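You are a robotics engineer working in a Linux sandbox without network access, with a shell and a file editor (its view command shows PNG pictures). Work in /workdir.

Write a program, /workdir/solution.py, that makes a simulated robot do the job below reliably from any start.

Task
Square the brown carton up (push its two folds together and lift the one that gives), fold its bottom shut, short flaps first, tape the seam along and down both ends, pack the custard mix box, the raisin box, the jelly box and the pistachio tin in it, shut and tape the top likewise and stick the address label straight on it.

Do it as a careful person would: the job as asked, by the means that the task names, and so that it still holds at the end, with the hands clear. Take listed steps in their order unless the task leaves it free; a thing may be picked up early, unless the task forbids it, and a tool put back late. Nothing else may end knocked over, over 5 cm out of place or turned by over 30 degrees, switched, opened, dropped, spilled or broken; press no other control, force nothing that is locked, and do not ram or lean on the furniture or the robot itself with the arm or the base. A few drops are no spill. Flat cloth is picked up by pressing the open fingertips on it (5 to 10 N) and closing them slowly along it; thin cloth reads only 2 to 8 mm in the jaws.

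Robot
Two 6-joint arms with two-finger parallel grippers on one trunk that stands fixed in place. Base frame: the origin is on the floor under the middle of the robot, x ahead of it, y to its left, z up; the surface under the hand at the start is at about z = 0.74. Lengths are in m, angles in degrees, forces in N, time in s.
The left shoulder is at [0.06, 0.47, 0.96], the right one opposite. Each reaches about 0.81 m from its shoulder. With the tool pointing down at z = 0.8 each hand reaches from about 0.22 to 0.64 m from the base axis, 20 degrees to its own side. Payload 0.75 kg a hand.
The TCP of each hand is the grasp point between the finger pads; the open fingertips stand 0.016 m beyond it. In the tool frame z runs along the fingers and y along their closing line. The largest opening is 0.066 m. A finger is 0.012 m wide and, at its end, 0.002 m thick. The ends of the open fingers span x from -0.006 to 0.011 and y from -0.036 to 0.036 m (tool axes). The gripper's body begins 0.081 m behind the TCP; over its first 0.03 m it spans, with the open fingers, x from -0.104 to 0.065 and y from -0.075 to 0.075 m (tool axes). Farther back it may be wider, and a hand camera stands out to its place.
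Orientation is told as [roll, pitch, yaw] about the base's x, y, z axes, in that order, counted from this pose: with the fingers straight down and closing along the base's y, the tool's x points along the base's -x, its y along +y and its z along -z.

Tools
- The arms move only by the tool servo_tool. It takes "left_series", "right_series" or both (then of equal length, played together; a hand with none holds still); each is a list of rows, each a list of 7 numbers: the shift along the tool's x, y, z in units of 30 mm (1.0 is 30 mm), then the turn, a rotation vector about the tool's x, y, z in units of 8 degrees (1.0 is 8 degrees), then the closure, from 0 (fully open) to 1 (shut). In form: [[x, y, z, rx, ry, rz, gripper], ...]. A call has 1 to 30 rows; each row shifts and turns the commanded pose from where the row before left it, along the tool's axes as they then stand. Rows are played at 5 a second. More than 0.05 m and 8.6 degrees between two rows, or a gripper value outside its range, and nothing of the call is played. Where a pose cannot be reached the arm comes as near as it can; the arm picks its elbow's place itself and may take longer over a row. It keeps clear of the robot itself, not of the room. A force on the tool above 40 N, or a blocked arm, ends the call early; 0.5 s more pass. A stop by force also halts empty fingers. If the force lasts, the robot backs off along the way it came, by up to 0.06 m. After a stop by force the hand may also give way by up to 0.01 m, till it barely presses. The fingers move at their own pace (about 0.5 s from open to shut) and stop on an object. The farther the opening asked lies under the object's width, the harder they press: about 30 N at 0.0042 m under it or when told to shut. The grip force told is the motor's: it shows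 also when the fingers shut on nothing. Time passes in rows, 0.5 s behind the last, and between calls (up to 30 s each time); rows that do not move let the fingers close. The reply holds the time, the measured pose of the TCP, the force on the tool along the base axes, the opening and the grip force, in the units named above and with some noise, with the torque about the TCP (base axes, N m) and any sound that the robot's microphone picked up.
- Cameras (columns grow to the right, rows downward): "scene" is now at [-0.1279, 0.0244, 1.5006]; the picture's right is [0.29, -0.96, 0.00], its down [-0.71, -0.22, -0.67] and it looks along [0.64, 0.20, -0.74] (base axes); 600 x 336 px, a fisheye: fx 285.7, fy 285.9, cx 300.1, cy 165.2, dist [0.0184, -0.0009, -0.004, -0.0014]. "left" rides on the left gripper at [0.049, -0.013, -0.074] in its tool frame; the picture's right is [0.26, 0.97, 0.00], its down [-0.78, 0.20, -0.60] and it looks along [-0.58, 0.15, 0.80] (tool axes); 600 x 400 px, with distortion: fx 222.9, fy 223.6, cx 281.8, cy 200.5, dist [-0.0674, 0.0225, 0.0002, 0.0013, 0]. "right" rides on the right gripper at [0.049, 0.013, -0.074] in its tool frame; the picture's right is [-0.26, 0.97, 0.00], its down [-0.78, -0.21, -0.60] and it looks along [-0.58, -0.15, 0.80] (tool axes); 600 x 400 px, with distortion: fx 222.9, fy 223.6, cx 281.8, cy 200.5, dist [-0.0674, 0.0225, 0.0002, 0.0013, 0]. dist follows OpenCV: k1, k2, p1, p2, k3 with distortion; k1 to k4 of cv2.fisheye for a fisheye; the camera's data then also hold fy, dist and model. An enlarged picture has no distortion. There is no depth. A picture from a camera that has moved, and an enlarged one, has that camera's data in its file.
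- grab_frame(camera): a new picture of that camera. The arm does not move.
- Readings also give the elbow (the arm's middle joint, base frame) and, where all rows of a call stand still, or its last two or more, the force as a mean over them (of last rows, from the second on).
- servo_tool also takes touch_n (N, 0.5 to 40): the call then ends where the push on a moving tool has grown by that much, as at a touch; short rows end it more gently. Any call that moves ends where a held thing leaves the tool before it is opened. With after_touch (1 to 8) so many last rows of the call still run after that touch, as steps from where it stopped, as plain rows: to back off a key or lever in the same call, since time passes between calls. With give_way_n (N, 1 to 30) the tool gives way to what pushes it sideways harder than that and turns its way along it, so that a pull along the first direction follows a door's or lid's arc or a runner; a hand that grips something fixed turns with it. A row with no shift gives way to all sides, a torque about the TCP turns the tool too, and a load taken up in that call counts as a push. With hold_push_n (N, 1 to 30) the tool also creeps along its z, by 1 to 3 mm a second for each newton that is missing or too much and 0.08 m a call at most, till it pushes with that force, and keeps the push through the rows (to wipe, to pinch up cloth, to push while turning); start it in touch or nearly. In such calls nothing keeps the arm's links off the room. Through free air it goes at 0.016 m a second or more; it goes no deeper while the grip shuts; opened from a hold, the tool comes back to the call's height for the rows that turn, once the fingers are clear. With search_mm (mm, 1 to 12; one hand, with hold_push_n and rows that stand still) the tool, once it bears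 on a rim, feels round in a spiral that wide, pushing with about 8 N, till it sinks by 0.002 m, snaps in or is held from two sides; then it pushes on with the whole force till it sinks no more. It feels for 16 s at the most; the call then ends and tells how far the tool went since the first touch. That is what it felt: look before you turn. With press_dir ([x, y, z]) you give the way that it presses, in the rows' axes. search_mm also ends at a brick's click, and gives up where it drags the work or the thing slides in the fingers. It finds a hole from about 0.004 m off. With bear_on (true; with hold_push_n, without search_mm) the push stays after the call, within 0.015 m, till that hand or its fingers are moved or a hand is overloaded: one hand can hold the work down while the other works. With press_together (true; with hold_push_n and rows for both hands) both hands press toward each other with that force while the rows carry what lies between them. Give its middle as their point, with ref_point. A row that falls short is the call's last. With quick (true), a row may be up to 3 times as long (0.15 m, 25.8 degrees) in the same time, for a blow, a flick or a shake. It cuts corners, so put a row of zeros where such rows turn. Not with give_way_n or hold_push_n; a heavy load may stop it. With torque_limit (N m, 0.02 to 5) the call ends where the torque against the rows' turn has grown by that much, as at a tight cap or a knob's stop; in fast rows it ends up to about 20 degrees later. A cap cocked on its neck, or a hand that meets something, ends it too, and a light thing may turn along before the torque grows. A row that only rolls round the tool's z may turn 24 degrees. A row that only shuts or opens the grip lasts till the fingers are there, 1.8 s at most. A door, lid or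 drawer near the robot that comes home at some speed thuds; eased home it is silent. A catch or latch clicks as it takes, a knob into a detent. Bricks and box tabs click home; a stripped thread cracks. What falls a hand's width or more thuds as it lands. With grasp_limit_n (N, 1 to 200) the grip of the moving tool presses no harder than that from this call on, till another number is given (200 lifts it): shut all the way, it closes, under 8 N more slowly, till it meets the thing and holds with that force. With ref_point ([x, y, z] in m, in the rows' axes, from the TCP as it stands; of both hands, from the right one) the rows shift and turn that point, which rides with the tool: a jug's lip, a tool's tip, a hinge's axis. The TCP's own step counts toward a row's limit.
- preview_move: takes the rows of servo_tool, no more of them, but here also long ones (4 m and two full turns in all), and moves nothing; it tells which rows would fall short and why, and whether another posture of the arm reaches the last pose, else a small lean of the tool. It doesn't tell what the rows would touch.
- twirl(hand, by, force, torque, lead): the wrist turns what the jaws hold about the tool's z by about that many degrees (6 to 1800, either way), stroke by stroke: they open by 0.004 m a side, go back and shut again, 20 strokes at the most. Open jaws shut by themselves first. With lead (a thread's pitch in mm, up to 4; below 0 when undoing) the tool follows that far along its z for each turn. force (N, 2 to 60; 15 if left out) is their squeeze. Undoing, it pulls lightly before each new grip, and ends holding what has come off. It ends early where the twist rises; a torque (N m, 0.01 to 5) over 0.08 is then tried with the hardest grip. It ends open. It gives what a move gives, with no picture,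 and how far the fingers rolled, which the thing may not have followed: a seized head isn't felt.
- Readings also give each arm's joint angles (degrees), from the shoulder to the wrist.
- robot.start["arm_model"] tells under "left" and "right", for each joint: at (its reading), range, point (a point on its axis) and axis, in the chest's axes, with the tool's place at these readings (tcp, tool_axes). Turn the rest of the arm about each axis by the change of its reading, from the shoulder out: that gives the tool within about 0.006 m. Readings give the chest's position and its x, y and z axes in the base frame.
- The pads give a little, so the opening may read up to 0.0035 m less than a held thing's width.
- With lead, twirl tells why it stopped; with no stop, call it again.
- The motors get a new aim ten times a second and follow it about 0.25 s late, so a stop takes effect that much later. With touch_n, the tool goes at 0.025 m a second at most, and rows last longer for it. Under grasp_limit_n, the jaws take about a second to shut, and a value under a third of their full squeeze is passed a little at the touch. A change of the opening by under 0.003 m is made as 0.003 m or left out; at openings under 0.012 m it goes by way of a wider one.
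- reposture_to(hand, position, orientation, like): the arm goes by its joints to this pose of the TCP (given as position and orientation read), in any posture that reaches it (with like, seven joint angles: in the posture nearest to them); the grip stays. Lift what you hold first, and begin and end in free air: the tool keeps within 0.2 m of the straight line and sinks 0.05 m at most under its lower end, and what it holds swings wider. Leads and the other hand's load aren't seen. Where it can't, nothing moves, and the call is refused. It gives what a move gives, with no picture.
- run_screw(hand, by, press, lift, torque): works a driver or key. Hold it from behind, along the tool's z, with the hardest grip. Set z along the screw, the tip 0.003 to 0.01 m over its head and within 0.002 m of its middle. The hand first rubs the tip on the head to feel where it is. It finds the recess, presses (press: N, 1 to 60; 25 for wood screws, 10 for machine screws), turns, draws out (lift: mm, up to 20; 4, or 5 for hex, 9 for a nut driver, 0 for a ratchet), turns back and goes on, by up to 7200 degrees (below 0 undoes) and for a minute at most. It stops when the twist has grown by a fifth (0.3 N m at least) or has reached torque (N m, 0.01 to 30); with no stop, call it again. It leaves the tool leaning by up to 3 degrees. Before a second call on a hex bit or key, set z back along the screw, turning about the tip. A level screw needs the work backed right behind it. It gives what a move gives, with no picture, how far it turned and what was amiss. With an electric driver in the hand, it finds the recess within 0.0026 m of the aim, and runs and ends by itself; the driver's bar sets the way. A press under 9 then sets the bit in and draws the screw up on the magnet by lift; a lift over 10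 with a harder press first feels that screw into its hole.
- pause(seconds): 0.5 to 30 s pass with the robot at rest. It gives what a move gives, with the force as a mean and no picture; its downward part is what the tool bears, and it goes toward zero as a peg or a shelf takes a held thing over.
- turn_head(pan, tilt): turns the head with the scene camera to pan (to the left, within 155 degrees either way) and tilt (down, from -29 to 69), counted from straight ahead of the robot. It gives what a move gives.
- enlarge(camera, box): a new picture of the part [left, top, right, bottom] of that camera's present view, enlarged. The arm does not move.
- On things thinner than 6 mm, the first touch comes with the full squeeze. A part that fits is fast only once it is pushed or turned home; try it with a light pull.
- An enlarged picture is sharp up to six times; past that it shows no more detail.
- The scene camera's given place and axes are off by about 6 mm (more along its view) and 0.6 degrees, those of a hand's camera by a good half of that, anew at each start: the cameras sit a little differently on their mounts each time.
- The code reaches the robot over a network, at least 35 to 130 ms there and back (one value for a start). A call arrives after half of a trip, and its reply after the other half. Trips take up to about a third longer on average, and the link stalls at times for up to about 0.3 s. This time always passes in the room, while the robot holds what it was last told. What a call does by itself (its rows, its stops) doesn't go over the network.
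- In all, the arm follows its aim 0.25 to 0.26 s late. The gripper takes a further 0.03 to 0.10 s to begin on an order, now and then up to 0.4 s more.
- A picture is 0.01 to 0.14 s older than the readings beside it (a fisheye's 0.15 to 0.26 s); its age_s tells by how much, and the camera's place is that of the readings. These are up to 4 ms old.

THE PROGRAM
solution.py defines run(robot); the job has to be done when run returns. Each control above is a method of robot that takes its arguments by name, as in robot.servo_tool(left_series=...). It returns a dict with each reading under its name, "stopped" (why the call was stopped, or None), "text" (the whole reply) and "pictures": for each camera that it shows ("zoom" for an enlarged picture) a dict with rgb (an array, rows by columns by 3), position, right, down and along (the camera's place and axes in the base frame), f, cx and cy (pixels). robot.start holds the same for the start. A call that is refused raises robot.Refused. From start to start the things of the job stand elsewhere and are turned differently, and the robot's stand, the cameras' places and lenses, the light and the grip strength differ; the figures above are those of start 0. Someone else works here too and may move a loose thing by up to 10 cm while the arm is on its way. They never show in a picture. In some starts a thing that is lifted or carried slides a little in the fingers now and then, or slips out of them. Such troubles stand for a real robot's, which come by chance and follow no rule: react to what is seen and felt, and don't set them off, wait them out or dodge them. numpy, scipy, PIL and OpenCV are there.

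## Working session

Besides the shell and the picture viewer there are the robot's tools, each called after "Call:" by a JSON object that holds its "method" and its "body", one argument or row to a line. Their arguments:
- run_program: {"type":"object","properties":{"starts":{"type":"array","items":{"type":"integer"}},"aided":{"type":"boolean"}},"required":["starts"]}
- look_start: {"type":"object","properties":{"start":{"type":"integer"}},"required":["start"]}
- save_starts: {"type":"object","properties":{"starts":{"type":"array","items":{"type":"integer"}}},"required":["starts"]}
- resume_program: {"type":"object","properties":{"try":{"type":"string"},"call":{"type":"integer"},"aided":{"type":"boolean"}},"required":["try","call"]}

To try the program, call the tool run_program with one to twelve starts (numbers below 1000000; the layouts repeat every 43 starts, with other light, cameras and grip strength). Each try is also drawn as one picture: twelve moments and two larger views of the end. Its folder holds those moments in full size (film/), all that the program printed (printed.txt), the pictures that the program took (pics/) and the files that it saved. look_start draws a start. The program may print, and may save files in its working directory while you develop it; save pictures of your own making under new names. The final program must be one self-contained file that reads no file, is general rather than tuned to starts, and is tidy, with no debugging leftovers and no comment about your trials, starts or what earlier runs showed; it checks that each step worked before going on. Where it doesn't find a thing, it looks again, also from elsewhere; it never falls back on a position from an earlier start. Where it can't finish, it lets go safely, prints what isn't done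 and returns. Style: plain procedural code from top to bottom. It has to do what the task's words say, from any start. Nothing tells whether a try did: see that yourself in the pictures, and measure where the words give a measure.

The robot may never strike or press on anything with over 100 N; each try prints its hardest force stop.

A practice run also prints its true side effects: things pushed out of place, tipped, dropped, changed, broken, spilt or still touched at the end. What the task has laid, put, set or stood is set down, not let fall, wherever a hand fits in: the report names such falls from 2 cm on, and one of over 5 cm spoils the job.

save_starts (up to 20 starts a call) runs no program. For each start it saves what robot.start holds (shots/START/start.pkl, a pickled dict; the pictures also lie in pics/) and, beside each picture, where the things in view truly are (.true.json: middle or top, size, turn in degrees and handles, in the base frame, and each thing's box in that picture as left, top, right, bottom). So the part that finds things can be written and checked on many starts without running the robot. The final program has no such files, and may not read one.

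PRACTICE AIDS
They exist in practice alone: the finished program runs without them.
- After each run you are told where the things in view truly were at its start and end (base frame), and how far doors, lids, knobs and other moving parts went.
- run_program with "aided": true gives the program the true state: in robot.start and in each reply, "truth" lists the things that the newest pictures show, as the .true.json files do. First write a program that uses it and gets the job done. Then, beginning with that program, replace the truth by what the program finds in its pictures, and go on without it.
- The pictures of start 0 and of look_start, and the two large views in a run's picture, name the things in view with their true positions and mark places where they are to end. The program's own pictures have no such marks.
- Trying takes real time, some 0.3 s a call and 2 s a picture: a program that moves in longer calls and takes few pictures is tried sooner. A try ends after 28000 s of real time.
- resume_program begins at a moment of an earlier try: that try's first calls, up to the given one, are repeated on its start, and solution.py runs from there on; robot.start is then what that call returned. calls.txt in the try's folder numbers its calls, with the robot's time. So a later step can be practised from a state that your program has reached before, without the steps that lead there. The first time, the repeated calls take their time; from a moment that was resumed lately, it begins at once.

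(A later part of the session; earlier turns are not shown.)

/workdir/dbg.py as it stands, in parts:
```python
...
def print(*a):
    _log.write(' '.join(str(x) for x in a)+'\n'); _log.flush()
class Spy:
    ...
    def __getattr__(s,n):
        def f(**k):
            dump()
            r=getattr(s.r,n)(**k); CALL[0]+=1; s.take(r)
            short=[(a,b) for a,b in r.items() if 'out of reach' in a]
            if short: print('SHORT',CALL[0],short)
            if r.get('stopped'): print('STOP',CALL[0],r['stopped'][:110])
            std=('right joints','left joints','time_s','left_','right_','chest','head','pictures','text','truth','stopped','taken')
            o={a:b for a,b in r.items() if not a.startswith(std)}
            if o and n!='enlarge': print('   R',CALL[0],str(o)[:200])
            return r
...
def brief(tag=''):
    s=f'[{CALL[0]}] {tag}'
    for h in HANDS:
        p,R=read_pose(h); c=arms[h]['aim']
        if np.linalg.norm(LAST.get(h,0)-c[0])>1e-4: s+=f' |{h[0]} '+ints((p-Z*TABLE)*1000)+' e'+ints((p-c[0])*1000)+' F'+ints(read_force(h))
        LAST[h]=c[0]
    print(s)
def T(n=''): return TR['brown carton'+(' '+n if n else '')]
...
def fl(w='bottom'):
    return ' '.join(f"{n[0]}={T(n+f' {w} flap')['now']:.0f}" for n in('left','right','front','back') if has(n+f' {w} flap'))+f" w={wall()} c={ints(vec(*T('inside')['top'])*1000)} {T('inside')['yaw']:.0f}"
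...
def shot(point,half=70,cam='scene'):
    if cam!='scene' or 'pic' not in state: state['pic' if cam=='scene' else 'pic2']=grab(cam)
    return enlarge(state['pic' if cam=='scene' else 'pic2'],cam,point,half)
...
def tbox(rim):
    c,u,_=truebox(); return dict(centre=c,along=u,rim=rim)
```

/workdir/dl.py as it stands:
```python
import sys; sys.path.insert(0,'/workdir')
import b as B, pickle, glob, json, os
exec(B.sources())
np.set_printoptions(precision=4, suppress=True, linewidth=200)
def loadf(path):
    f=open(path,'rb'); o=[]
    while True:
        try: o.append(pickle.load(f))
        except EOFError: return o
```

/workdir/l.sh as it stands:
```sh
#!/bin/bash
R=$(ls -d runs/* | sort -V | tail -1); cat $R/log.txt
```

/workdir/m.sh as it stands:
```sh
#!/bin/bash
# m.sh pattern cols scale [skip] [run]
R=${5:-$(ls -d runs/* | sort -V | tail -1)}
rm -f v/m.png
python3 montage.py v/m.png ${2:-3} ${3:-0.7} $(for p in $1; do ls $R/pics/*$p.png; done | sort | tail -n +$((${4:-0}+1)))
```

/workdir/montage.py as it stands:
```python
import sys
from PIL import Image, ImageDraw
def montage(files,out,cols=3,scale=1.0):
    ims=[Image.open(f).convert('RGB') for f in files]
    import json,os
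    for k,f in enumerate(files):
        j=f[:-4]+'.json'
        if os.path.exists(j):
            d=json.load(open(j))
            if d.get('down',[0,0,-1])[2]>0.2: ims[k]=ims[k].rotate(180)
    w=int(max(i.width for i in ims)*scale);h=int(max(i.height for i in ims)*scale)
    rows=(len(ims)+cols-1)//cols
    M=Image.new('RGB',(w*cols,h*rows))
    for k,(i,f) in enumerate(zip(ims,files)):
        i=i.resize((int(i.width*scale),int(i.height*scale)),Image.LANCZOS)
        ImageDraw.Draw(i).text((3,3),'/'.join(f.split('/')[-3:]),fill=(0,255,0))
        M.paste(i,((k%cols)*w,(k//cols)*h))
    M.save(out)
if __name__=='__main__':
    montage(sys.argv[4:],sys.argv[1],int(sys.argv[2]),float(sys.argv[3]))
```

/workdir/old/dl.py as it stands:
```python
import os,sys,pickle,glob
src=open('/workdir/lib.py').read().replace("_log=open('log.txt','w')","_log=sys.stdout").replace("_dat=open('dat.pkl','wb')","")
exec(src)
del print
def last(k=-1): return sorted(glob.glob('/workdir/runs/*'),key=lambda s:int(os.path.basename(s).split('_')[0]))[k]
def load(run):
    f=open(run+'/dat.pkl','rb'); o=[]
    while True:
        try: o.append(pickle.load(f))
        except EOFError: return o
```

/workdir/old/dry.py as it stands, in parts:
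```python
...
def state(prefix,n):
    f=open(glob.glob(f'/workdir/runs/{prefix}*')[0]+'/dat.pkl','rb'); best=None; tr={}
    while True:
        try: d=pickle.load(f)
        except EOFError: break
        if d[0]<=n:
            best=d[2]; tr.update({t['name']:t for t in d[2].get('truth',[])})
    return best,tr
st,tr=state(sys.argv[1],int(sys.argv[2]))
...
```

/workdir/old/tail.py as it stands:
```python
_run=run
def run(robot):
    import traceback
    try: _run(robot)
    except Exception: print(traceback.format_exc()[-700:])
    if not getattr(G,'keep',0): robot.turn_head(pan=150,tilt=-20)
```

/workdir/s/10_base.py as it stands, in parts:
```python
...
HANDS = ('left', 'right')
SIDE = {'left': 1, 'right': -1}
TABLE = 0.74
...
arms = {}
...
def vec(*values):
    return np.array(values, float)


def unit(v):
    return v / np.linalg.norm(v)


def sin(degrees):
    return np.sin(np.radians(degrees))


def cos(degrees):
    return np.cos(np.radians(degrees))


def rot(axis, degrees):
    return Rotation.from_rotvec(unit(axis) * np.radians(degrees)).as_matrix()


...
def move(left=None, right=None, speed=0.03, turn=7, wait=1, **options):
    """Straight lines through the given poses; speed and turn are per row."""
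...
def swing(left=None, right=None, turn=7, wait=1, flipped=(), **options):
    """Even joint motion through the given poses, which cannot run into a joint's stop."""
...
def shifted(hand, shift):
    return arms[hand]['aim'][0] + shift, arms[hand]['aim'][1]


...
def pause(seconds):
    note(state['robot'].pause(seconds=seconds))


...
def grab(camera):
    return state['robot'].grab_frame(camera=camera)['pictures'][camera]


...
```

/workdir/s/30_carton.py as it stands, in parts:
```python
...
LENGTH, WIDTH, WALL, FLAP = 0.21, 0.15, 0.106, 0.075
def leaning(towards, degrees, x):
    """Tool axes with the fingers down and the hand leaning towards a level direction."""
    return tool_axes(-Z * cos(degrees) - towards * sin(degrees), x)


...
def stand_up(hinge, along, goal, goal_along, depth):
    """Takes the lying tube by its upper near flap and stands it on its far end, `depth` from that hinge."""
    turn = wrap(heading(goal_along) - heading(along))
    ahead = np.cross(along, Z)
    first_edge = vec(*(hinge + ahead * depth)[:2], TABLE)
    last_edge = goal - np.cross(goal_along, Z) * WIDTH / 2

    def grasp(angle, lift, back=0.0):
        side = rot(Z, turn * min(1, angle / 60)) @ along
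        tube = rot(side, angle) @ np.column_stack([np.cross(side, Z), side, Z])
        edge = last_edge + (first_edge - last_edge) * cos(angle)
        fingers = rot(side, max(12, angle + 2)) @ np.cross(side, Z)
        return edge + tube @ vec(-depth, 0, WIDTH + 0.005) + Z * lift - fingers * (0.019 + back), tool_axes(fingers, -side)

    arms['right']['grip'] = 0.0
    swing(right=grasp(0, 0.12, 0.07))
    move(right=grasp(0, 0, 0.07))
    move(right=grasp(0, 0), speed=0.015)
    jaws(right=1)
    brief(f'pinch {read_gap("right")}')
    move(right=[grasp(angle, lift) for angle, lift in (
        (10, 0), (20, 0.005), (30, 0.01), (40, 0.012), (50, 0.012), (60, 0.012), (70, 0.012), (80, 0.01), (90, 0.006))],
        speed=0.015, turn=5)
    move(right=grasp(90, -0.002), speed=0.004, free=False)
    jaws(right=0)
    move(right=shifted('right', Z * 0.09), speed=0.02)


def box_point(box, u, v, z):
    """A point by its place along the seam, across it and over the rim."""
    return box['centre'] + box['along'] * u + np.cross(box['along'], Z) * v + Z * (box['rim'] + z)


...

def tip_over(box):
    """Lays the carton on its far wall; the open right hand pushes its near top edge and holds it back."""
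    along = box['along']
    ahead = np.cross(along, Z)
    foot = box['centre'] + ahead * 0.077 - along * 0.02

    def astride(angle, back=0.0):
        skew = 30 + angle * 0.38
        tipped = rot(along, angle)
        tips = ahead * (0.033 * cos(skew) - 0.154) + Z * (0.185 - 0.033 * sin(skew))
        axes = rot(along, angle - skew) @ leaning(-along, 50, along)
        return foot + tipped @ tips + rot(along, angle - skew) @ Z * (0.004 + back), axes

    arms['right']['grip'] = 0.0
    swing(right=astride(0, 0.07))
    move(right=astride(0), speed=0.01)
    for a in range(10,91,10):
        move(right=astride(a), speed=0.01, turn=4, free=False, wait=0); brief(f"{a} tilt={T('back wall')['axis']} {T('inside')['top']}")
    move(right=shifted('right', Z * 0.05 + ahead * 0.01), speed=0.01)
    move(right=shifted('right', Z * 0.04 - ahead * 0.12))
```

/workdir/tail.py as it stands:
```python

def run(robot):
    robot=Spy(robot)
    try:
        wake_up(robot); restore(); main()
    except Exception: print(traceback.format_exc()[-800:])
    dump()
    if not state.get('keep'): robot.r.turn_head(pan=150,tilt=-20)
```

Call:
{"method": "resume_program", "body": {
  "try": "052_start19",
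  "call": 128,
  "aided": true
}}

```text
start 19: the program ran to its end; ended at 324 s after 29 calls; force stops 0; side effects: none; picture: runs/056_start19/film.png
truly, at the start (base frame, m): brown carton middle [0.397, -0.025, 0.742], turned -90.0 degrees; custard mix box middle [0.288, 0.195, 0.771], turned -87.0 degrees; brown carton inside top [0.35, -0.025, 0.818], turned -90.0 degrees; raisin box middle [0.398, 0.19, 0.765], turned -87.0 degrees; jelly box middle [0.398, 0.31, 0.764], turned -3.0 degrees; pistachio tin middle [0.288, 0.32, 0.771], turned -90.0 degrees; address label middle [0.572, 0.2, 0.815], turned -90.0 degrees; brown carton left bottom flap middle [0.31, 0.005, 0.748], turned to 0.0 degrees (shut 90.0, open 0.0); brown carton front bottom flap middle [0.306, -0.025, 0.742], turned to 0.0 degrees (shut 90.0, open 0.0); brown carton left wall middle [0.397, 0.005, 0.748], turned to 2.0 degrees (shut 90.0, open 0.0); brown carton back bottom flap middle [0.306, -0.175, 0.751], turned to 0.0 degrees (shut 90.0, open 0.0); brown carton back wall middle [0.397, -0.175, 0.751], turned to 178.0 degrees (shut 90.0, open 0.0); brown carton left top flap middle [0.485, 0.005, 0.748], turned to 0.0 degrees (shut 90.0, open 0.0); brown carton front top flap middle [0.489, -0.025, 0.742], turned to 0.0 degrees (shut 90.0, open 0.0); brown carton back top flap middle [0.489, -0.175, 0.751], turned to 0.0 degrees (shut 90.0, open 0.0); goods board middle [0.348, 0.25, 0.745], turned -90.0 degrees
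truly, at the end (base frame, m): brown carton middle [0.26, -0.178, 0.869], turned -78.0 degrees; custard mix box middle [0.288, 0.195, 0.771], turned -87.0 degrees; brown carton inside top [0.335, -0.162, 0.916], turned -78.0 degrees; raisin box middle [0.398, 0.19, 0.765], turned -87.0 degrees; pistachio tin middle [0.288, 0.32, 0.771], turned -90.0 degrees; brown carton back bottom flap middle [0.372, -0.153, 0.922], turned to 90.1 degrees (shut 90.0, open 0.0); brown carton right bottom flap middle [0.349, -0.229, 0.918], turned to 89.8 degrees (shut 90.0, open 0.0); brown carton back wall middle [0.41, -0.145, 0.869], turned to 89.9 degrees (shut 90.0, open 0.0); brown carton front bottom flap middle [0.297, -0.17, 0.922], turned to 90.1 degrees (shut 90.0, open 0.0); brown carton left bottom flap middle [0.321, -0.094, 0.918], turned to 89.8 degrees (shut 90.0, open 0.0); brown carton right wall middle [0.357, -0.266, 0.869], turned to 90.1 degrees (shut 90.0, open 0.0); brown carton left wall middle [0.313, -0.057, 0.869], turned to 90.1 degrees (shut 90.0, open 0.0); brown carton back top flap middle [0.41, -0.146, 0.778], turned to 0.3 degrees (shut 90.0, open 0.0); brown carton right top flap middle [0.357, -0.266, 0.782], turned to 0.0 degrees (shut 90.0, open 0.0); brown carton left top flap middle [0.313, -0.057, 0.782], turned to -0.0 degrees (shut 90.0, open 0.0); brown carton front top flap middle [0.26, -0.178, 0.778], turned to 0.2 degrees (shut 90.0, open 0.0)
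truly, parts that move: brown carton left bottom flap turns from 90 (shut) to 0 (open) degrees: 0 at the start, 0 to 89.9 on the way, 89.8 at the end; brown carton front bottom flap turns from 90 (shut) to 0 (open) degrees: 0 at the start, 0 to 90.2 on the way, 90.1 at the end; brown carton left wall turns from 90 (shut) to 0 (open) degrees: 2 at the start, 2 to 90.1 on the way, 90.1 at the end; brown carton back bottom flap turns from 90 (shut) to 0 (open) degrees: 0 at the start, 0 to 90.2 on the way, 90.1 at the end; brown carton back wall turns from 90 (shut) to 0 (open) degrees: 178 at the start, 89.9 to 178 on the way, 89.9 at the end; brown carton left top flap turns from 90 (shut) to 0 (open) degrees: 0 at the start, 0 to 0 on the way, -0 at the end; brown carton front top flap turns from 90 (shut) to 0 (open) degrees: 0 at the start, 0 to 1.1 on the way, 0.2 at the end; brown carton back top flap turns from 90 (shut) to 0 (open) degrees: 0 at the start, -1.4 to 1.4 on the way, 0.3 at the end
```

```bash
cd /workdir; ./l.sh
```

```text
[5] l=90 r=90 f=90 b=90 w=90.1 c=374,-202,917 -69 |l 398,-103,145 e6,1,-1 F9,-4,0 |r 348,-303,150 e3,-1,4 F3,-3,-1
[6] l=90 r=90 f=90 b=90 w=90.1 c=351,-190,917 -73 |l 382,-92,144 e6,3,-2 F4,1,-2 |r 317,-289,150 e5,0,4 F4,-2,-1
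[7] l=90 r=90 f=90 b=90 w=90.1 c=328,-178,918 -78 |l 367,-84,144 e8,4,-2 F10,-3,-1 |r 287,-274,151 e7,1,5 F1,-3,-2
[8] l=90 r=90 f=90 b=90 w=90.1 c=303,-166,918 -83 |l 351,-76,144 e9,4,-2 F10,-4,-2 |r 255,-258,152 e7,2,6 F0,-3,0
[12] l=90 r=90 f=90 b=90 w=90.1 c=295,-169,916 -82 |l 326,151,313 e-4,1,3 F4,-4,1 |r 221,-294,221 e3,0,5 F1,1,-2
[15] 10 tilt=[0.0, 0.0, 1.0] [0.325, -0.164, 0.916] |r 278,-193,191 e0,-1,1 F-3,-1,-1
[16] 20 tilt=[0.0, 0.0, 1.0] [0.335, -0.162, 0.916] |r 310,-189,203 e0,-2,1 F-3,-2,0
[17] 30 tilt=[0.0, 0.0, 1.0] [0.335, -0.162, 0.916] |r 344,-186,209 e0,-3,0 F-3,-1,0
[18] 40 tilt=[0.0, 0.0, 1.0] [0.335, -0.162, 0.916] |r 377,-180,212 e0,-3,0 F-4,-1,0
[19] 50 tilt=[0.0, 0.0, 1.0] [0.335, -0.162, 0.916] |r 412,-176,208 e1,-3,0 F-4,-1,0
[20] 60 tilt=[0.0, 0.0, 1.0] [0.335, -0.162, 0.916] |r 445,-172,199 e1,-4,0 F-4,-2,0
[21] 70 tilt=[0.0, 0.0, 1.0] [0.335, -0.162, 0.916] |r 477,-167,184 e1,-4,-1 F-5,-1,0
[22] 80 tilt=[0.0, 0.0, 1.0] [0.335, -0.162, 0.916] |r 505,-163,165 e1,-3,-1 F-6,-1,0
[23] 90 tilt=[0.0, 0.0, 1.0] [0.335, -0.162, 0.916] |r 531,-158,142 e2,-2,-2 F-9,-3,0
   T {'name': 'brown carton inside', 'top': [0.335, -0.162, 0.916], 'size': [0.198, 0.138], 'yaw': -78.0}
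   T {'name': 'brown carton front top flap', 'centre': [0.26, -0.178, 0.778], 'handles': [[0.26, -0.178, 0.748]], 'axis': [0.21, -0.98, 0.0], 'pivot': [0.26, -0.178, 0.816], 'now': 0.2}
```

```bash
cd /workdir; python3 - <<'E'
s=open('s/30_carton.py').read()
i=s.index("def tip_over")
s=s[:i]+'''def tip_over(box):
    """Lays the carton on its far wall: the left hand presses its foot down, the right one leads its near top edge."""
    along = box['along']
    ahead = np.cross(along, Z)
    foot = box['centre'] + ahead * 0.077

    def astride(angle, back=0.0):
        skew = 30 + angle * 0.38
        tips = ahead * (0.033 * cos(skew) - 0.154) + Z * (0.185 - 0.033 * sin(skew)) - along * 0.015
        lean = rot(along, angle - skew)
        return foot + rot(along, angle) @ tips + lean @ Z * (0.002 + back), lean @ leaning(-along, 50, along)

    def press(angle, up=0.0):
        tip = along * 0.025 - ahead * 0.018 + Z * (0.185 + up)
        return foot + rot(along, angle) @ tip, leaning(along, 45, along)

    arms['left']['grip'], arms['right']['grip'] = 0.85, 0.0
    swing(press(0, 0.05), astride(0, 0.07))
    move(press(0, 0.015), astride(0, 0.01), speed=0.01)
    move(left=press(0), speed=0.005, free=False, push={'left': -Z * 6})
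    for a in (6, 12, 18, 24):
        move(press(a), astride(a), speed=0.006, free=False, wait=0, push={'left': rot(along, a) @ -Z * (6 - a / 8)})
        brief(f"{a} tilt={T('back wall')['axis']} {T('inside')['top']}")
    move(left=[press(24, 0.03), shifted('left', along * 0.15 + Z * 0.08 - ahead * 0.06)], speed=0.02)
    for a in range(30,91,10):
        move(right=astride(a), speed=0.01, turn=4, free=False, wait=0); brief(f"{a} tilt={T('back wall')['axis']} {T('inside')['top']}")
    move(right=shifted('right', Z * 0.05 + ahead * 0.01), speed=0.01)
    move(right=shifted('right', Z * 0.04 - ahead * 0.12))
'''
open('s/30_carton.py','w').write(s)
E
cat > x/a.py <<'E'
def main():
    box=tbox(.181); g=box['centre']
    tip_over(box); grab('scene'); tr('front top','inside'); shot(g+X*.15,70)
E
./b.py g,a 56 12; V=1 python3 dry.py | tail -16
```

```text
resume 056_start19 140
3 {'l': '59 40 65 27 36 -39'} 
4 {'l': '57 42 61 27 38 -40', 'r': '33 -11 149 93 34 23'} 
5 {'l': '56 44 58 28 41 -42', 'r': '30 -9 143 83 38 34'} 
6 {'l': '54 46 54 29 43 -43', 'r': '27 -6 137 75 42 43'} 
7 {'l': '52 49 49 29 45 -44', 'r': '25 -3 131 70 46 51'} 
8 {'l': '48 11 96 38 38 -56'} 
9 {'r': '24 0 125 65 50 57'} 
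10 {'r': '21 7 114 60 56 66'} 
11 {'r': '20 15 103 57 63 74'} 
12 {'r': '18 24 91 54 69 81'} 
13 {'r': '17 33 79 53 76 88'} 
14 {'r': '17 44 64 52 83 95'} 
15 {'r': '16 56 47 53 91 104'} 
16 {'r': '16 57 35 53 97 113'} 
17 {'r': '18 26 84 53 85 99'}  JUMP 15
dry ok
```

Call:
{"method": "resume_program", "body": {
  "try": "056_start19",
  "call": 140,
  "aided": true
}}

```text
start 19: the program ran to its end; ended at 330 s after 21 calls; force stops 0; side effects: none; picture: runs/057_start19/film.png
truly, at the start (base frame, m): brown carton middle [0.397, -0.025, 0.742], turned -90.0 degrees; custard mix box middle [0.288, 0.195, 0.771], turned -87.0 degrees; brown carton inside top [0.35, -0.025, 0.818], turned -90.0 degrees; raisin box middle [0.398, 0.19, 0.765], turned -87.0 degrees; jelly box middle [0.398, 0.31, 0.764], turned -3.0 degrees; pistachio tin middle [0.288, 0.32, 0.771], turned -90.0 degrees; address label middle [0.572, 0.2, 0.815], turned -90.0 degrees; brown carton left bottom flap middle [0.31, 0.005, 0.748], turned to 0.0 degrees (shut 90.0, open 0.0); brown carton front bottom flap middle [0.306, -0.025, 0.742], turned to 0.0 degrees (shut 90.0, open 0.0); brown carton left wall middle [0.397, 0.005, 0.748], turned to 2.0 degrees (shut 90.0, open 0.0); brown carton back bottom flap middle [0.306, -0.175, 0.751], turned to 0.0 degrees (shut 90.0, open 0.0); brown carton back wall middle [0.397, -0.175, 0.751], turned to 178.0 degrees (shut 90.0, open 0.0); brown carton left top flap middle [0.485, 0.005, 0.748], turned to 0.0 degrees (shut 90.0, open 0.0); brown carton front top flap middle [0.489, -0.025, 0.742], turned to 0.0 degrees (shut 90.0, open 0.0); brown carton back top flap middle [0.489, -0.175, 0.751], turned to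 0.0 degrees (shut 90.0, open 0.0); goods board middle [0.348, 0.25, 0.745], turned -90.0 degrees
truly, at the end (base frame, m): brown carton middle [0.45, -0.15, 0.895], turned -83.0 degrees; custard mix box middle [0.288, 0.195, 0.771], turned -87.0 degrees; raisin box middle [0.398, 0.19, 0.765], turned -87.0 degrees; pistachio tin middle [0.288, 0.32, 0.771], turned -90.0 degrees; brown carton front top flap middle [0.359, -0.162, 0.895], turned to 0.8 degrees (shut 90.0, open 0.0); brown carton front bottom flap middle [0.502, -0.144, 0.857], turned to 90.1 degrees (shut 90.0, open 0.0); brown carton right wall middle [0.463, -0.256, 0.818], turned to 90.0 degrees (shut 90.0, open 0.0); brown carton right top flap middle [0.377, -0.267, 0.819], turned to 0.0 degrees (shut 90.0, open 0.0); brown carton left bottom flap middle [0.49, -0.076, 0.818], turned to 89.8 degrees (shut 90.0, open 0.0); brown carton left top flap middle [0.349, -0.055, 0.819], turned to -0.0 degrees (shut 90.0, open 0.0); brown carton left wall middle [0.436, -0.044, 0.819], turned to 90.0 degrees (shut 90.0, open 0.0); brown carton back bottom flap middle [0.502, -0.143, 0.78], turned to 90.1 degrees (shut 90.0, open 0.0); brown carton back wall middle [0.45, -0.15, 0.742], turned to 90.0 degrees (shut 90.0, open 0.0); brown carton back top flap middle [0.359, -0.162, 0.742], turned to 1.0 degrees (shut 90.0, open 0.0); red tape gun middle [0.478, -0.43, 0.769], turned 16.0 degrees; goods board middle [0.348, 0.25, 0.745], turned -90.0 degrees
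truly, parts that move: brown carton left bottom flap turns from 90 (shut) to 0 (open) degrees: 0 at the start, 0 to 89.9 on the way, 89.8 at the end; brown carton front bottom flap turns from 90 (shut) to 0 (open) degrees: 0 at the start, 0 to 90.2 on the way, 90.1 at the end; brown carton left wall turns from 90 (shut) to 0 (open) degrees: 2 at the start, 2 to 90.1 on the way, 90 at the end; brown carton back bottom flap turns from 90 (shut) to 0 (open) degrees: 0 at the start, 0 to 90.2 on the way, 90.1 at the end; brown carton back wall turns from 90 (shut) to 0 (open) degrees: 178 at the start, 89.9 to 178 on the way, 90 at the end; brown carton left top flap turns from 90 (shut) to 0 (open) degrees: 0 at the start, 0 to 0 on the way, -0 at the end; brown carton front top flap turns from 90 (shut) to 0 (open) degrees: 0 at the start, 0 to 0.8 on the way, 0.8 at the end; brown carton back top flap turns from 90 (shut) to 0 (open) degrees: 0 at the start, -0.1 to 10.2 on the way, 1 at the end
```

```bash
cd /workdir; ./l.sh
```

```text
[4] 6 tilt=[0.03, 0.0, 1.0] [0.313, -0.168, 0.917] |l 365,-135,188 e-4,-2,2 F-3,4,8 |r 263,-187,180 e-3,1,-2 F-4,-1,0
[5] 12 tilt=[0.14, 0.02, 0.99] [0.333, -0.165, 0.923] |l 388,-131,188 e-1,0,3 F-3,5,8 |r 282,-184,190 e-2,2,-1 F-5,-1,1
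[6] 18 tilt=[0.24, 0.03, 0.97] [0.352, -0.163, 0.926] |l 407,-129,186 e-1,-2,5 F1,0,7 |r 301,-181,198 e-2,2,-1 F-3,0,1
[7] 24 tilt=[0.35, 0.05, 0.94] [0.373, -0.16, 0.928] |l 428,-125,181 e2,0,5 F-3,5,4 |r 322,-179,204 e-1,1,0 F-4,-1,1
[9] 30 tilt=[0.49, 0.07, 0.87] [0.396, -0.157, 0.93] |l 345,14,257 e-1,-1,1 F4,-5,1 |r 343,-177,207 e0,1,-1 F-3,-1,0
[10] 40 tilt=[0.65, 0.09, 0.75] [0.432, -0.152, 0.922] |r 377,-174,208 e0,-1,-1 F-4,-1,-1
[11] 50 tilt=[0.77, 0.11, 0.63] [0.462, -0.147, 0.909] |r 410,-169,205 e0,-1,-2 F-4,-1,1
[12] 60 tilt=[0.87, 0.12, 0.49] [0.49, -0.144, 0.891] |r 443,-164,194 e0,-1,-3 F-4,-1,0
[13] 70 tilt=[0.99, 0.13, 0.0] [0.496, -0.144, 0.819] |r 474,-160,180 e0,-1,-3 F-6,-2,1
[14] 80 tilt=[0.99, 0.13, 0.0] [0.496, -0.144, 0.819] |r 502,-155,161 e-1,0,-4 F-6,-1,1
[15] 90 tilt=[0.99, 0.13, 0.0] [0.496, -0.144, 0.819] |r 528,-151,141 e0,1,-1 F-7,-2,3
   T {'name': 'brown carton inside', 'top': [0.496, -0.144, 0.819], 'size': [0.198, 0.138], 'yaw': -83.0}
   T {'name': 'brown carton front top flap', 'centre': [0.359, -0.162, 0.895], 'handles': [[0.33, -0.166, 0.895]], 'axis': [0.13, -0.99, 0.0], 'pivot': [0.397, -0.157, 0.895], 'now': 0.8}
```

```bash
cd /workdir; cat >> s/30_carton.py <<'E'


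def spread_flaps(box):
    """Bends both long flaps outwards, so that a hand fits between them."""
    along = box['along']
    ahead = np.cross(along, Z)

    def hands(angle, inside=0.0, up=0.0, force=0.0):
        v, z = WIDTH / 2 - 0.004 + 0.055 * sin(angle) - inside, 0.055 * cos(angle) + 0.003 * sin(angle) + up
        return {'left': (box_point(box, 0.045 + up, v, z), leaning(along, 50, along)),
                'right': (box_point(box, 0.045, -v, z), leaning(-along, 20, along)),
                'push': {hand: (ahead * SIDE[hand] * cos(angle) - Z * sin(angle)) * force for hand in HANDS}}

    arms['left']['grip'] = arms['right']['grip'] = 1.0
    swing(**hands(0, 0.02, 0.06))
    move(**hands(0, 0.02), speed=0.015)
    for angle in (0, 20, 40, 55):
        move(**hands(angle, force=3 * (angle > 0)), speed=0.008, free=False)
        brief(f'{angle} {fl("top")}')
    pause(8)
    move(**hands(25, 0.02), speed=0.01, free=False)
    move(**hands(25, 0.02, 0.08))
    brief(fl('top'))
E
cat > x/a.py <<'E'
def main():
    w=T('front top flap'); u=unit(vec(*w['axis'][:2],0)); u*=np.sign(u[1])
    g=vec(.385,-.225,TABLE); t=vec(cos(120),sin(120),0)
    stand_up(vec(*w['pivot']),u,g,t,.11); grab('scene'); brief(fl('top'))
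    box=tbox(.11) if 'DRY' not in globals() else dict(centre=g,along=t,rim=.11)
    tr('top flap'); spread_flaps(box); shot(g+Z*.1,70)
E
./b.py g,a 57 19; V=1 python3 dry.py | tail -22
```

```text
resume 057_start19 159
1 {'r': '63 3 119 -49 74 54'} 
2 {'r': '81 -4 132 -90 69 36'} 
3 {'r': '81 17 137 -99 72 63'} 
4 {'r': '68 22 131 -110 66 65'} 
5 {'r': '68 22 131 -110 66 65'} 
6 {'r': '35 31 76 0 74 -84'}  JUMP 19
7 {'r': '35 32 76 0 72 -84'} 
8 {'r': '35 32 76 0 72 -84'} 
9 {'r': '35 28 65 0 87 -84'} 
11 {'l': '61 30 75 -3 24 3', 'r': '33 1 106 20 72 86'} 
12 {'l': '61 47 55 -2 26 3', 'r': '33 5 112 22 61 82'} 
13 {'l': '59 47 55 0 26 -1', 'r': '33 2 117 22 60 82'} 
14 {'l': '55 48 56 4 26 -5', 'r': '34 0 121 22 60 79'} 
15 {'l': '54 49 56 7 25 -9', 'r': '34 -2 126 23 58 79'} 
16 {'l': '53 50 56 9 24 -12', 'r': '34 -2 129 23 55 78'} 
18 {'l': '59 48 56 1 25 -1', 'r': '33 2 118 23 60 81'} 
19 {'l': '59 26 79 1 23 -2', 'r': '33 -3 108 20 74 88'} 
dry ok
```

Call:
{"method": "resume_program", "body": {
  "try": "057_start19",
  "call": 159,
  "aided": true
}}

```text
start 19: the program ran to its end; ended at 381 s after 22 calls; force stops 1, the hardest at 40 N; side effects: none; picture: runs/058_start19/film.png
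truly, at the start (base frame, m): brown carton middle [0.397, -0.025, 0.742], turned -90.0 degrees; custard mix box middle [0.288, 0.195, 0.771], turned -87.0 degrees; brown carton inside top [0.35, -0.025, 0.818], turned -90.0 degrees; raisin box middle [0.398, 0.19, 0.765], turned -87.0 degrees; jelly box middle [0.398, 0.31, 0.764], turned -3.0 degrees; pistachio tin middle [0.288, 0.32, 0.771], turned -90.0 degrees; address label middle [0.572, 0.2, 0.815], turned -90.0 degrees; brown carton left bottom flap middle [0.31, 0.005, 0.748], turned to 0.0 degrees (shut 90.0, open 0.0); brown carton front bottom flap middle [0.306, -0.025, 0.742], turned to 0.0 degrees (shut 90.0, open 0.0); brown carton left wall middle [0.397, 0.005, 0.748], turned to 2.0 degrees (shut 90.0, open 0.0); brown carton back bottom flap middle [0.306, -0.175, 0.751], turned to 0.0 degrees (shut 90.0, open 0.0); brown carton back wall middle [0.397, -0.175, 0.751], turned to 178.0 degrees (shut 90.0, open 0.0); brown carton left top flap middle [0.485, 0.005, 0.748], turned to 0.0 degrees (shut 90.0, open 0.0); brown carton front top flap middle [0.489, -0.025, 0.742], turned to 0.0 degrees (shut 90.0, open 0.0); brown carton back top flap middle [0.489, -0.175, 0.751], turned to 0.0 degrees (shut 90.0, open 0.0); goods board middle [0.348, 0.25, 0.745], turned -90.0 degrees
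truly, at the end (base frame, m): brown carton middle [0.497, -0.137, 0.895], turned -65.0 degrees; brown carton inside top [0.539, -0.117, 0.819], turned -65.0 degrees; address label middle [0.572, 0.2, 0.815], turned -90.0 degrees; brown carton front top flap middle [0.416, -0.175, 0.884], turned to 16.9 degrees (shut 90.0, open 0.0); brown carton front bottom flap middle [0.545, -0.114, 0.857], turned to 90.0 degrees (shut 90.0, open 0.0); brown carton left bottom flap middle [0.512, -0.053, 0.818], turned to 89.7 degrees (shut 90.0, open 0.0); brown carton left wall middle [0.451, -0.04, 0.819], turned to 90.1 degrees (shut 90.0, open 0.0); brown carton left top flap middle [0.372, -0.077, 0.819], turned to -0.0 degrees (shut 90.0, open 0.0); brown carton right wall middle [0.542, -0.233, 0.818], turned to 90.1 degrees (shut 90.0, open 0.0); brown carton right top flap middle [0.463, -0.27, 0.819], turned to 0.3 degrees (shut 90.0, open 0.0); brown carton back bottom flap middle [0.545, -0.114, 0.78], turned to 90.0 degrees (shut 90.0, open 0.0); brown carton back wall middle [0.497, -0.136, 0.742], turned to 89.9 degrees (shut 90.0, open 0.0); brown carton back top flap middle [0.414, -0.175, 0.743], turned to 1.3 degrees (shut 90.0, open 0.0); label feeder middle [0.598, 0.2, 0.777], turned -90.0 degrees; carton leaflet middle [0.748, -0.16, 0.873], turned -90.0 degrees; red tape gun middle [0.478, -0.43, 0.769], turned 16.0 degrees
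truly, parts that move: brown carton left bottom flap turns from 90 (shut) to 0 (open) degrees: 0 at the start, 0 to 89.8 on the way, 89.7 at the end; brown carton front bottom flap turns from 90 (shut) to 0 (open) degrees: 0 at the start, 0 to 90.1 on the way, 90 at the end; brown carton left wall turns from 90 (shut) to 0 (open) degrees: 2 at the start, 2 to 90.1 on the way, 90.1 at the end; brown carton back bottom flap turns from 90 (shut) to 0 (open) degrees: 0 at the start, 0 to 90.1 on the way, 90 at the end; brown carton back wall turns from 90 (shut) to 0 (open) degrees: 178 at the start, 89.9 to 178 on the way, 89.9 at the end; brown carton left top flap turns from 90 (shut) to 0 (open) degrees: 0 at the start, 0 to 0 on the way, -0 at the end; brown carton front top flap turns from 90 (shut) to 0 (open) degrees: 0 at the start, 0 to 38.3 on the way, 16.9 at the end; brown carton back top flap turns from 90 (shut) to 0 (open) degrees: 0 at the start, -0.1 to 10.2 on the way, 1.3 at the end
```

```bash
cd /workdir; ./l.sh; ./m.sh _zoom 1 0.6
```

```text
[5] pinch 0.0 |l 344,15,260 e-2,0,4 F1,-2,0 |r 378,-159,151 e-1,0,-8 F-1,-2,2
STOP 7 stopped in row 3 (right hand): the force on the tool passed its limit at 40 N (the readings are from after the
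   R 7 {'stops so far': '1, the hardest at 40 N'}
   R 8 {'stops so far': '1, the hardest at 40 N'}
   R 9 {'stops so far': '1, the hardest at 40 N'}
[10] l=-0 r=0 f=17 b=1 w=90.1 c=527,-121,819 -63 |r 460,-184,220 e-3,-7,-28 F1,1,-3
   T {'name': 'brown carton front top flap', 'centre': [0.404, -0.183, 0.884], 'handles': [[0.379, -0.196, 0.876]], 'axis': [0.45, -0.89, 0.0], 'pivot': [0.437, -0.166, 0.895], 'now': 16.9}
   T {'name': 'brown carton right top flap', 'centre': [0.455, -0.277, 0.819], 'handles': [[0.428, -0.29, 0.819]], 'axis': [0.0, 0.0, -1.0], 'pivot': [0.489, -0.26, 0.819], 'now': 0.3}
   T {'name': 'brown carton left top flap', 'centre': [0.358, -0.086, 0.819], 'handles': [[0.332, -0.1, 0.818]], 'axis': [0.0, 0.0, 1.0], 'pivot': [0.392, -0.069, 0.819], 'now': -0.0}
   T {'name': 'brown carton back top flap', 'centre': [0.404, -0.182, 0.743], 'handles': [[0.378, -0.195, 0.743]], 'axis': [-0.45, 0.89, 0.0], 'pivot': [0.438, -0.165, 0.742], 'now': 1.3}
   R 11 {'stops so far': '1, the hardest at 40 N'}
   R 12 {'stops so far': '1, the hardest at 40 N'}
   R 13 {'stops so far': '1, the hardest at 40 N'}
[13] 0 l=-0 r=0 f=17 b=1 w=90.1 c=527,-121,819 -63 |l 570,-49,165 e0,0,0 F-7,6,1 |r 443,-114,160 e0,-1,-5 F6,4,0
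   R 14 {'stops so far': '1, the hardest at 40 N'}
[14] 20 l=-0 r=0 f=17 b=1 w=90.1 c=527,-121,819 -63 |l 602,-23,160 e15,17,-3 F-7,6,0 |r 421,-122,157 e-5,0,-5 F3,2,-1
   R 15 {'stops so far': '1, the hardest at 40 N'}
[15] 40 l=-0 r=0 f=17 b=5 w=90.1 c=520,-124,827 -63 |l 614,-19,149 e12,14,-5 F-6,5,1 |r 408,-128,157 e-4,1,2 F5,2,7
   R 16 {'stops so far': '1, the hardest at 40 N'}
[16] 55 l=-0 r=0 f=17 b=5 w=90.1 c=520,-124,828 -63 |l 618,-17,135 e8,11,-9 F-6,4,0 |r 405,-130,156 e2,3,12 F7,4,12
   R 17 {'stops so far': '1, the hardest at 40 N'}
   R 18 {'stops so far': '1, the hardest at 40 N'}
   R 19 {'stops so far': '1, the hardest at 40 N'}
[19] l=-0 r=0 f=17 b=5 w=90.1 c=539,-117,819 -65 |l 534,24,236 e-2,0,-5 F4,-3,-1 |r 441,-116,237 e0,-1,-4 F1,1,-2
```

View /workdir/v/m.png

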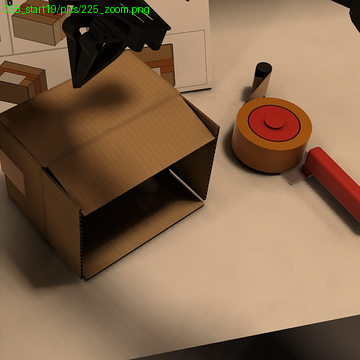

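```bash
cd /workdir; tail -24 runs/058_start19/calls.txt | cut -c1-150 | head -11; ls runs/058_start19/film; python3 - <<'E'
from dl import *
for d in B.load(58)[3:9]:
    r=d[2]; print(d[0],r['right_position'],r['right_orientation'],r['right_joint angles'],r['right_force'],r['right_finger_gap'],r['right_finger_force'],d[3]['brown carton inside']['top'],d[3]['brown carton front top flap']['now'])
E
```

```text
158 327.2 s grab_frame
159 327.3 s grab_frame
160 333.9 s servo_tool
161 337.1 s servo_tool
162 338.7 s servo_tool
163 340.5 s servo_tool
164 341.7 s servo_tool
165 347.5 s servo_tool
166 348.7 s servo_tool
167 349.9 s servo_tool
168 351.7 s servo_tool
00_297s.png
01_313s.png
02_313s.png
03_327s.png
04_348s.png
05_348s.png
06_352s.png
07_352s.png
08_374s.png
09_378s.png
10_378s.png
11_381s.png
3 [0.2962, -0.1671, 0.9237] [-79.0, 0.0, 98.0] [81.4, 16.8, 0.0, 136.4, -99.9, 72.8, 63.1] [0.8, 0.9, 6.7] 0.0647 0.1 [0.445, -0.121, 0.828] 14.3
4 [0.3612, -0.1592, 0.8992] [-77.6, -0.5, 97.8] [69.2, 23.3, 0.0, 130.9, -111.0, 66.6, 65.9] [-3.6, -3.5, 7.1] 0.0648 0.1 [0.515, -0.123, 0.824] 38.3
5 [0.3626, -0.1612, 0.895] [-76.8, -0.3, 97.4] [68.8, 23.6, 0.0, 130.8, -110.6, 66.0, 65.7] [-0.9, -1.5, 1.5] 0.0 23.0 [0.528, -0.121, 0.819] 16.9
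6 [0.4619, -0.179, 0.9138] [-1.2, -1.3, 119.5] [35.5, 30.0, 0.0, 74.8, 1.1, 73.8, -84.4] [-3.4, -2.1, 22.0] 0.0 22.9 [0.528, -0.121, 0.819] 16.9
7 [0.4629, -0.178, 0.9141] [-1.8, -1.0, 119.6] [35.6, 29.9, 0.0, 75.0, 0.8, 73.3, -84.2] [1.1, 1.0, 1.0] 0.0 0.0 [0.529, -0.12, 0.819] 16.9
8 [0.463, -0.1775, 0.9146] [-1.8, -1.2, 119.6] [35.6, 29.9, 0.0, 74.9, 1.0, 73.3, -84.3] [-2.5, -1.1, -0.4] 0.0658 0.1 [0.527, -0.121, 0.819] 16.9
```

View /workdir/runs/058_start19/film.png

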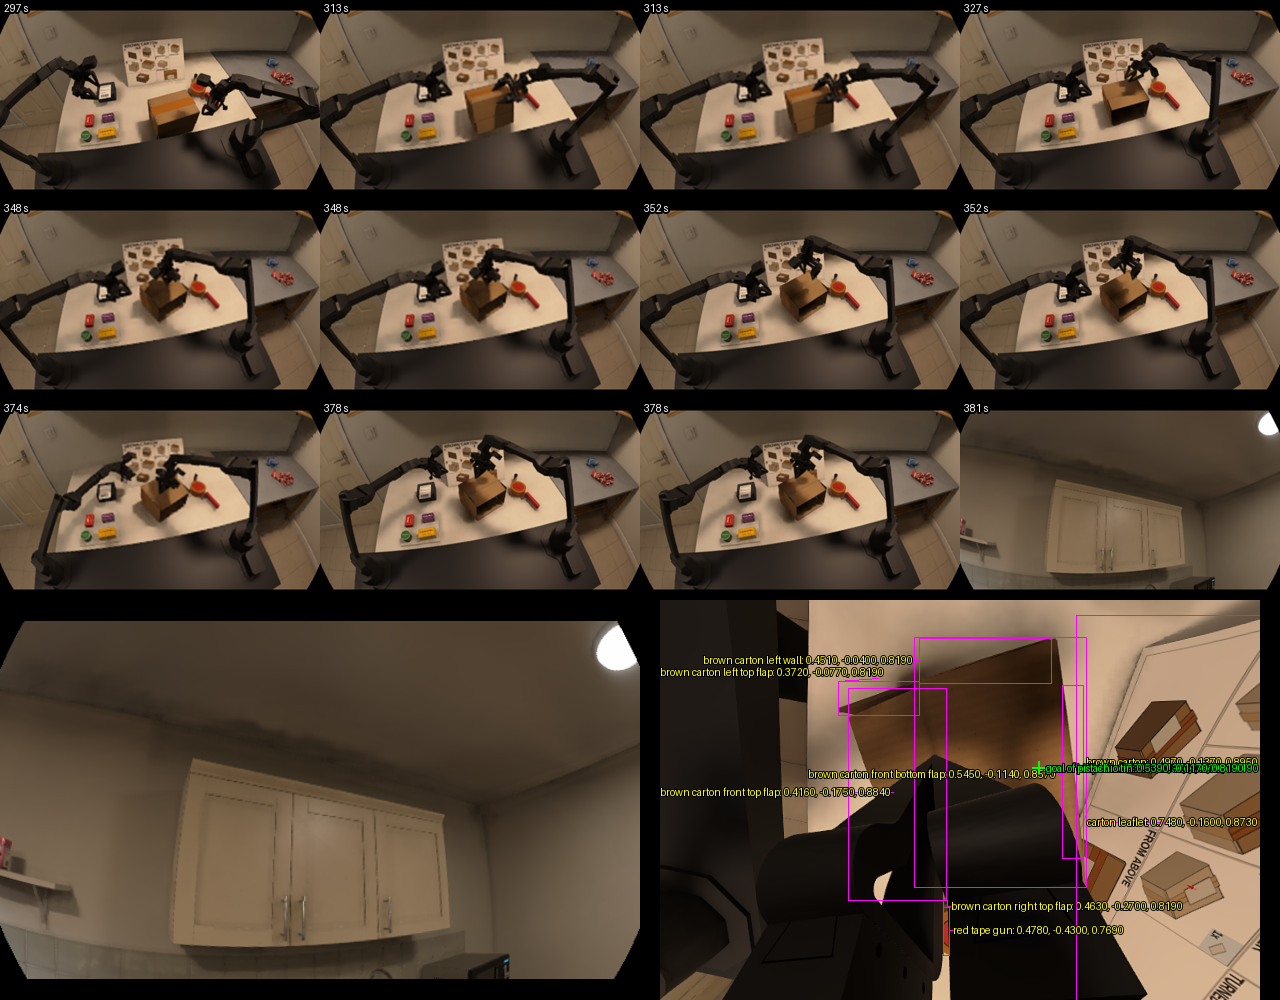

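```bash
cd /workdir; sed -i 's/grasp(0, 0.12, 0.07)/grasp(0, 0.1, 0.095)/; s/move(right=grasp(0, 0, 0.07))/move(right=grasp(0, 0, 0.095), speed=0.02)/' s/30_carton.py
sed -i "s/o={a:b for a,b in r.items() if not a.startswith(std)}/o={a:b for a,b in r.items() if not a.startswith(std+('stops so far',))}/" dbg.py
./b.py g,a 57 19; python3 dry.py | tail -22
```

```text
resume 057_start19 159
6 {'r': '35 31 76 0 74 -84'}  JUMP 19
dry ok
```

Call:
{"method": "resume_program", "body": {
  "try": "057_start19",
  "call": 159,
  "aided": true
}}

```text
start 19: the program ran to its end; ended at 381 s after 22 calls; force stops 1, the hardest at 43 N; side effects: none; picture: runs/059_start19/film.png
truly, at the start (base frame, m): brown carton middle [0.397, -0.025, 0.742], turned -90.0 degrees; custard mix box middle [0.288, 0.195, 0.771], turned -87.0 degrees; brown carton inside top [0.35, -0.025, 0.818], turned -90.0 degrees; raisin box middle [0.398, 0.19, 0.765], turned -87.0 degrees; jelly box middle [0.398, 0.31, 0.764], turned -3.0 degrees; pistachio tin middle [0.288, 0.32, 0.771], turned -90.0 degrees; address label middle [0.572, 0.2, 0.815], turned -90.0 degrees; brown carton left bottom flap middle [0.31, 0.005, 0.748], turned to 0.0 degrees (shut 90.0, open 0.0); brown carton front bottom flap middle [0.306, -0.025, 0.742], turned to 0.0 degrees (shut 90.0, open 0.0); brown carton left wall middle [0.397, 0.005, 0.748], turned to 2.0 degrees (shut 90.0, open 0.0); brown carton back bottom flap middle [0.306, -0.175, 0.751], turned to 0.0 degrees (shut 90.0, open 0.0); brown carton back wall middle [0.397, -0.175, 0.751], turned to 178.0 degrees (shut 90.0, open 0.0); brown carton left top flap middle [0.485, 0.005, 0.748], turned to 0.0 degrees (shut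 90.0, open 0.0); brown carton front top flap middle [0.489, -0.025, 0.742], turned to 0.0 degrees (shut 90.0, open 0.0); brown carton back top flap middle [0.489, -0.175, 0.751], turned to 0.0 degrees (shut 90.0, open 0.0); goods board middle [0.348, 0.25, 0.745], turned -90.0 degrees
truly, at the end (base frame, m): brown carton middle [0.507, -0.127, 0.895], turned -61.0 degrees; brown carton front top flap middle [0.428, -0.171, 0.888], turned to 10.6 degrees (shut 90.0, open 0.0); brown carton front bottom flap middle [0.554, -0.102, 0.857], turned to 90.0 degrees (shut 90.0, open 0.0); brown carton left wall middle [0.456, -0.033, 0.819], turned to 90.1 degrees (shut 90.0, open 0.0); brown carton left bottom flap middle [0.517, -0.043, 0.818], turned to 89.7 degrees (shut 90.0, open 0.0); brown carton left top flap middle [0.379, -0.075, 0.819], turned to -0.9 degrees (shut 90.0, open 0.0); brown carton right wall middle [0.558, -0.221, 0.818], turned to 90.1 degrees (shut 90.0, open 0.0); brown carton right top flap middle [0.481, -0.262, 0.819], turned to 1.4 degrees (shut 90.0, open 0.0); brown carton back wall middle [0.507, -0.127, 0.742], turned to 89.9 degrees (shut 90.0, open 0.0); brown carton back top flap middle [0.427, -0.171, 0.743], turned to 1.3 degrees (shut 90.0, open 0.0); label feeder middle [0.598, 0.2, 0.777], turned -90.0 degrees; carton leaflet middle [0.748, -0.16, 0.873], turned -90.0 degrees; red tape gun middle [0.478, -0.43, 0.769], turned 16.0 degrees
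truly, parts that move: brown carton left bottom flap turns from 90 (shut) to 0 (open) degrees: 0 at the start, 0 to 89.7 on the way, 89.7 at the end; brown carton front bottom flap turns from 90 (shut) to 0 (open) degrees: 0 at the start, 0 to 90.1 on the way, 90 at the end; brown carton left wall turns from 90 (shut) to 0 (open) degrees: 2 at the start, 2 to 90.1 on the way, 90.1 at the end; brown carton back bottom flap turns from 90 (shut) to 0 (open) degrees: 0 at the start, 0 to 0 on the way, 0 at the end; brown carton back wall turns from 90 (shut) to 0 (open) degrees: 178 at the start, 89.9 to 178 on the way, 89.9 at the end; brown carton left top flap turns from 90 (shut) to 0 (open) degrees: 0 at the start, -0.9 to 0 on the way, -0.9 at the end; brown carton front top flap turns from 90 (shut) to 0 (open) degrees: 0 at the start, 0 to 28.6 on the way, 10.6 at the end; brown carton back top flap turns from 90 (shut) to 0 (open) degrees: 0 at the start, 0 to 5.4 on the way, 1.3 at the end
```

```bash
cd /workdir; ./l.sh; ./m.sh _zoom 1 0.8
```

```text
[5] pinch 0.0 |l 344,15,260 e-1,0,4 F1,-2,0 |r 378,-160,154 e-1,0,-5 F-1,-1,1
STOP 7 stopped in row 3 (right hand): the force on the tool passed its limit at 43 N (the readings are from after the
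[10] l=-1 r=2 f=11 b=1 w=90.1 c=539,-103,819 -58 |r 460,-187,219 e-5,-5,-28 F1,1,-3
   T {'name': 'brown carton front top flap', 'centre': [0.423, -0.176, 0.888], 'handles': [[0.398, -0.192, 0.883]], 'axis': [0.53, -0.85, 0.0], 'pivot': [0.454, -0.156, 0.895], 'now': 10.6}
   T {'name': 'brown carton right top flap', 'centre': [0.481, -0.264, 0.819], 'handles': [[0.456, -0.279, 0.819]], 'axis': [0.0, 0.0, -1.0], 'pivot': [0.514, -0.245, 0.819], 'now': 1.5}
   T {'name': 'brown carton left top flap', 'centre': [0.368, -0.083, 0.819], 'handles': [[0.343, -0.099, 0.819]], 'axis': [0.0, 0.0, 1.0], 'pivot': [0.401, -0.064, 0.819], 'now': -0.9}
   T {'name': 'brown carton back top flap', 'centre': [0.422, -0.176, 0.743], 'handles': [[0.397, -0.192, 0.743]], 'axis': [-0.53, 0.85, 0.0], 'pivot': [0.454, -0.156, 0.742], 'now': 1.3}
[13] 0 l=-1 r=2 f=11 b=1 w=90.1 c=539,-103,819 -58 |l 576,-26,165 e1,1,0 F-7,5,1 |r 454,-103,162 e0,-1,-3 F7,4,0
[14] 20 l=-1 r=2 f=11 b=1 w=90.1 c=539,-103,819 -58 |l 607,0,161 e16,17,-2 F-7,5,0 |r 433,-112,157 e-6,0,-6 F4,3,-1
[15] 40 l=-1 r=2 f=11 b=5 w=90.1 c=533,-107,828 -58 |l 618,7,149 e13,16,-5 F-7,6,0 |r 420,-120,157 e-5,1,3 F6,3,6
[16] 55 l=-1 r=2 f=11 b=5 w=90.1 c=533,-107,828 -58 |l 622,9,136 e9,12,-8 F-2,2,1 |r 416,-123,156 e-1,3,12 F7,4,10
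[19] l=-1 r=1 f=11 b=1 w=90.1 c=548,-105,819 -61 |l 535,42,236 e0,0,-5 F5,-4,-1 |r 452,-105,240 e0,-1,-1 F-5,-4,-2
```

View /workdir/v/m.png

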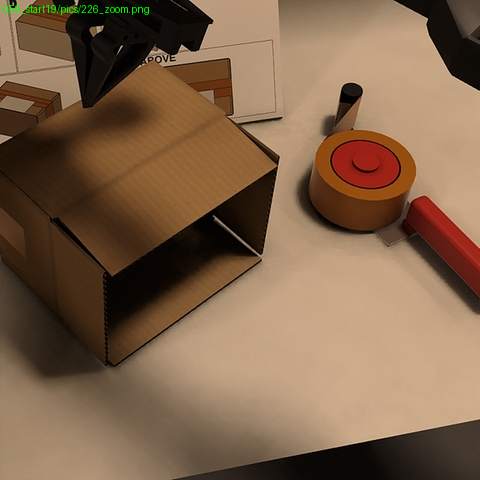

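```bash
cd /workdir; python3 - <<'E'
from dl import *
for d in B.load(59)[0:7]:
    r=d[2]; print(d[0],r['right_position'],r['right_orientation'],r['right_force'],r['right_finger_gap'],d[3]['brown carton inside']['top'],d[3]['brown carton front top flap']['now'])
E
ls runs/059_start19/pics | grep -v json | tail -48 | head -16 | tr '\n' ' '
```

```text
0 [0.4254, -0.1786, 0.9773] [-37.4, 43.3, -109.7] [6.4, 1.9, -1.3] 0.0656 [0.496, -0.144, 0.819] 0.8
1 [0.3074, -0.2588, 0.9501] [-46.1, -15.8, 37.5] [1.1, 3.5, 0.2] 0.0656 [0.496, -0.144, 0.819] 1.5
2 [0.2711, -0.1767, 1.029] [-78.6, -0.7, 97.8] [0.1, 4.0, -0.9] 0.0656 [0.496, -0.144, 0.819] 1.5
3 [0.2706, -0.17, 0.9244] [-78.2, 0.3, 98.1] [-1.5, -0.7, 5.7] 0.0649 [0.496, -0.144, 0.819] 12.9
4 [0.3605, -0.1588, 0.9021] [-77.8, -0.7, 97.7] [-3.6, -2.0, 7.0] 0.0649 [0.524, -0.11, 0.828] 28.6
5 [0.3625, -0.1615, 0.8976] [-77.2, -0.3, 97.2] [-1.2, -1.2, 1.0] 0.0 [0.536, -0.105, 0.819] 10.6
6 [0.4623, -0.1834, 0.9129] [-0.9, -0.6, 118.8] [-4.4, -2.6, 24.2] 0.0 [0.535, -0.106, 0.82] 10.6
203_scene.png 214_scene.png 225_scene.png 226_zoom.png 
```

```bash
cd /workdir; ls runs/059_start19/film | tr '\n' ' '; cat > x/a.py <<'E'
def main():
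    g=vec(.3,-.17,.9); shot(g,60); grab('right')
    move(right=shifted('right',Z*.03-X*.02)); grab('scene'); state.pop('pic'); shot(g,60); grab('right'); tr('front top')
E
./b.py g,a 59 3; python3 dry.py
```

```text
00_327s.png 01_327s.png 02_327s.png 03_348s.png 04_348s.png 05_353s.png 06_353s.png 07_375s.png 08_375s.png 09_378s.png 10_378s.png 11_381s.png resume 059_start19 162
dry ok
```

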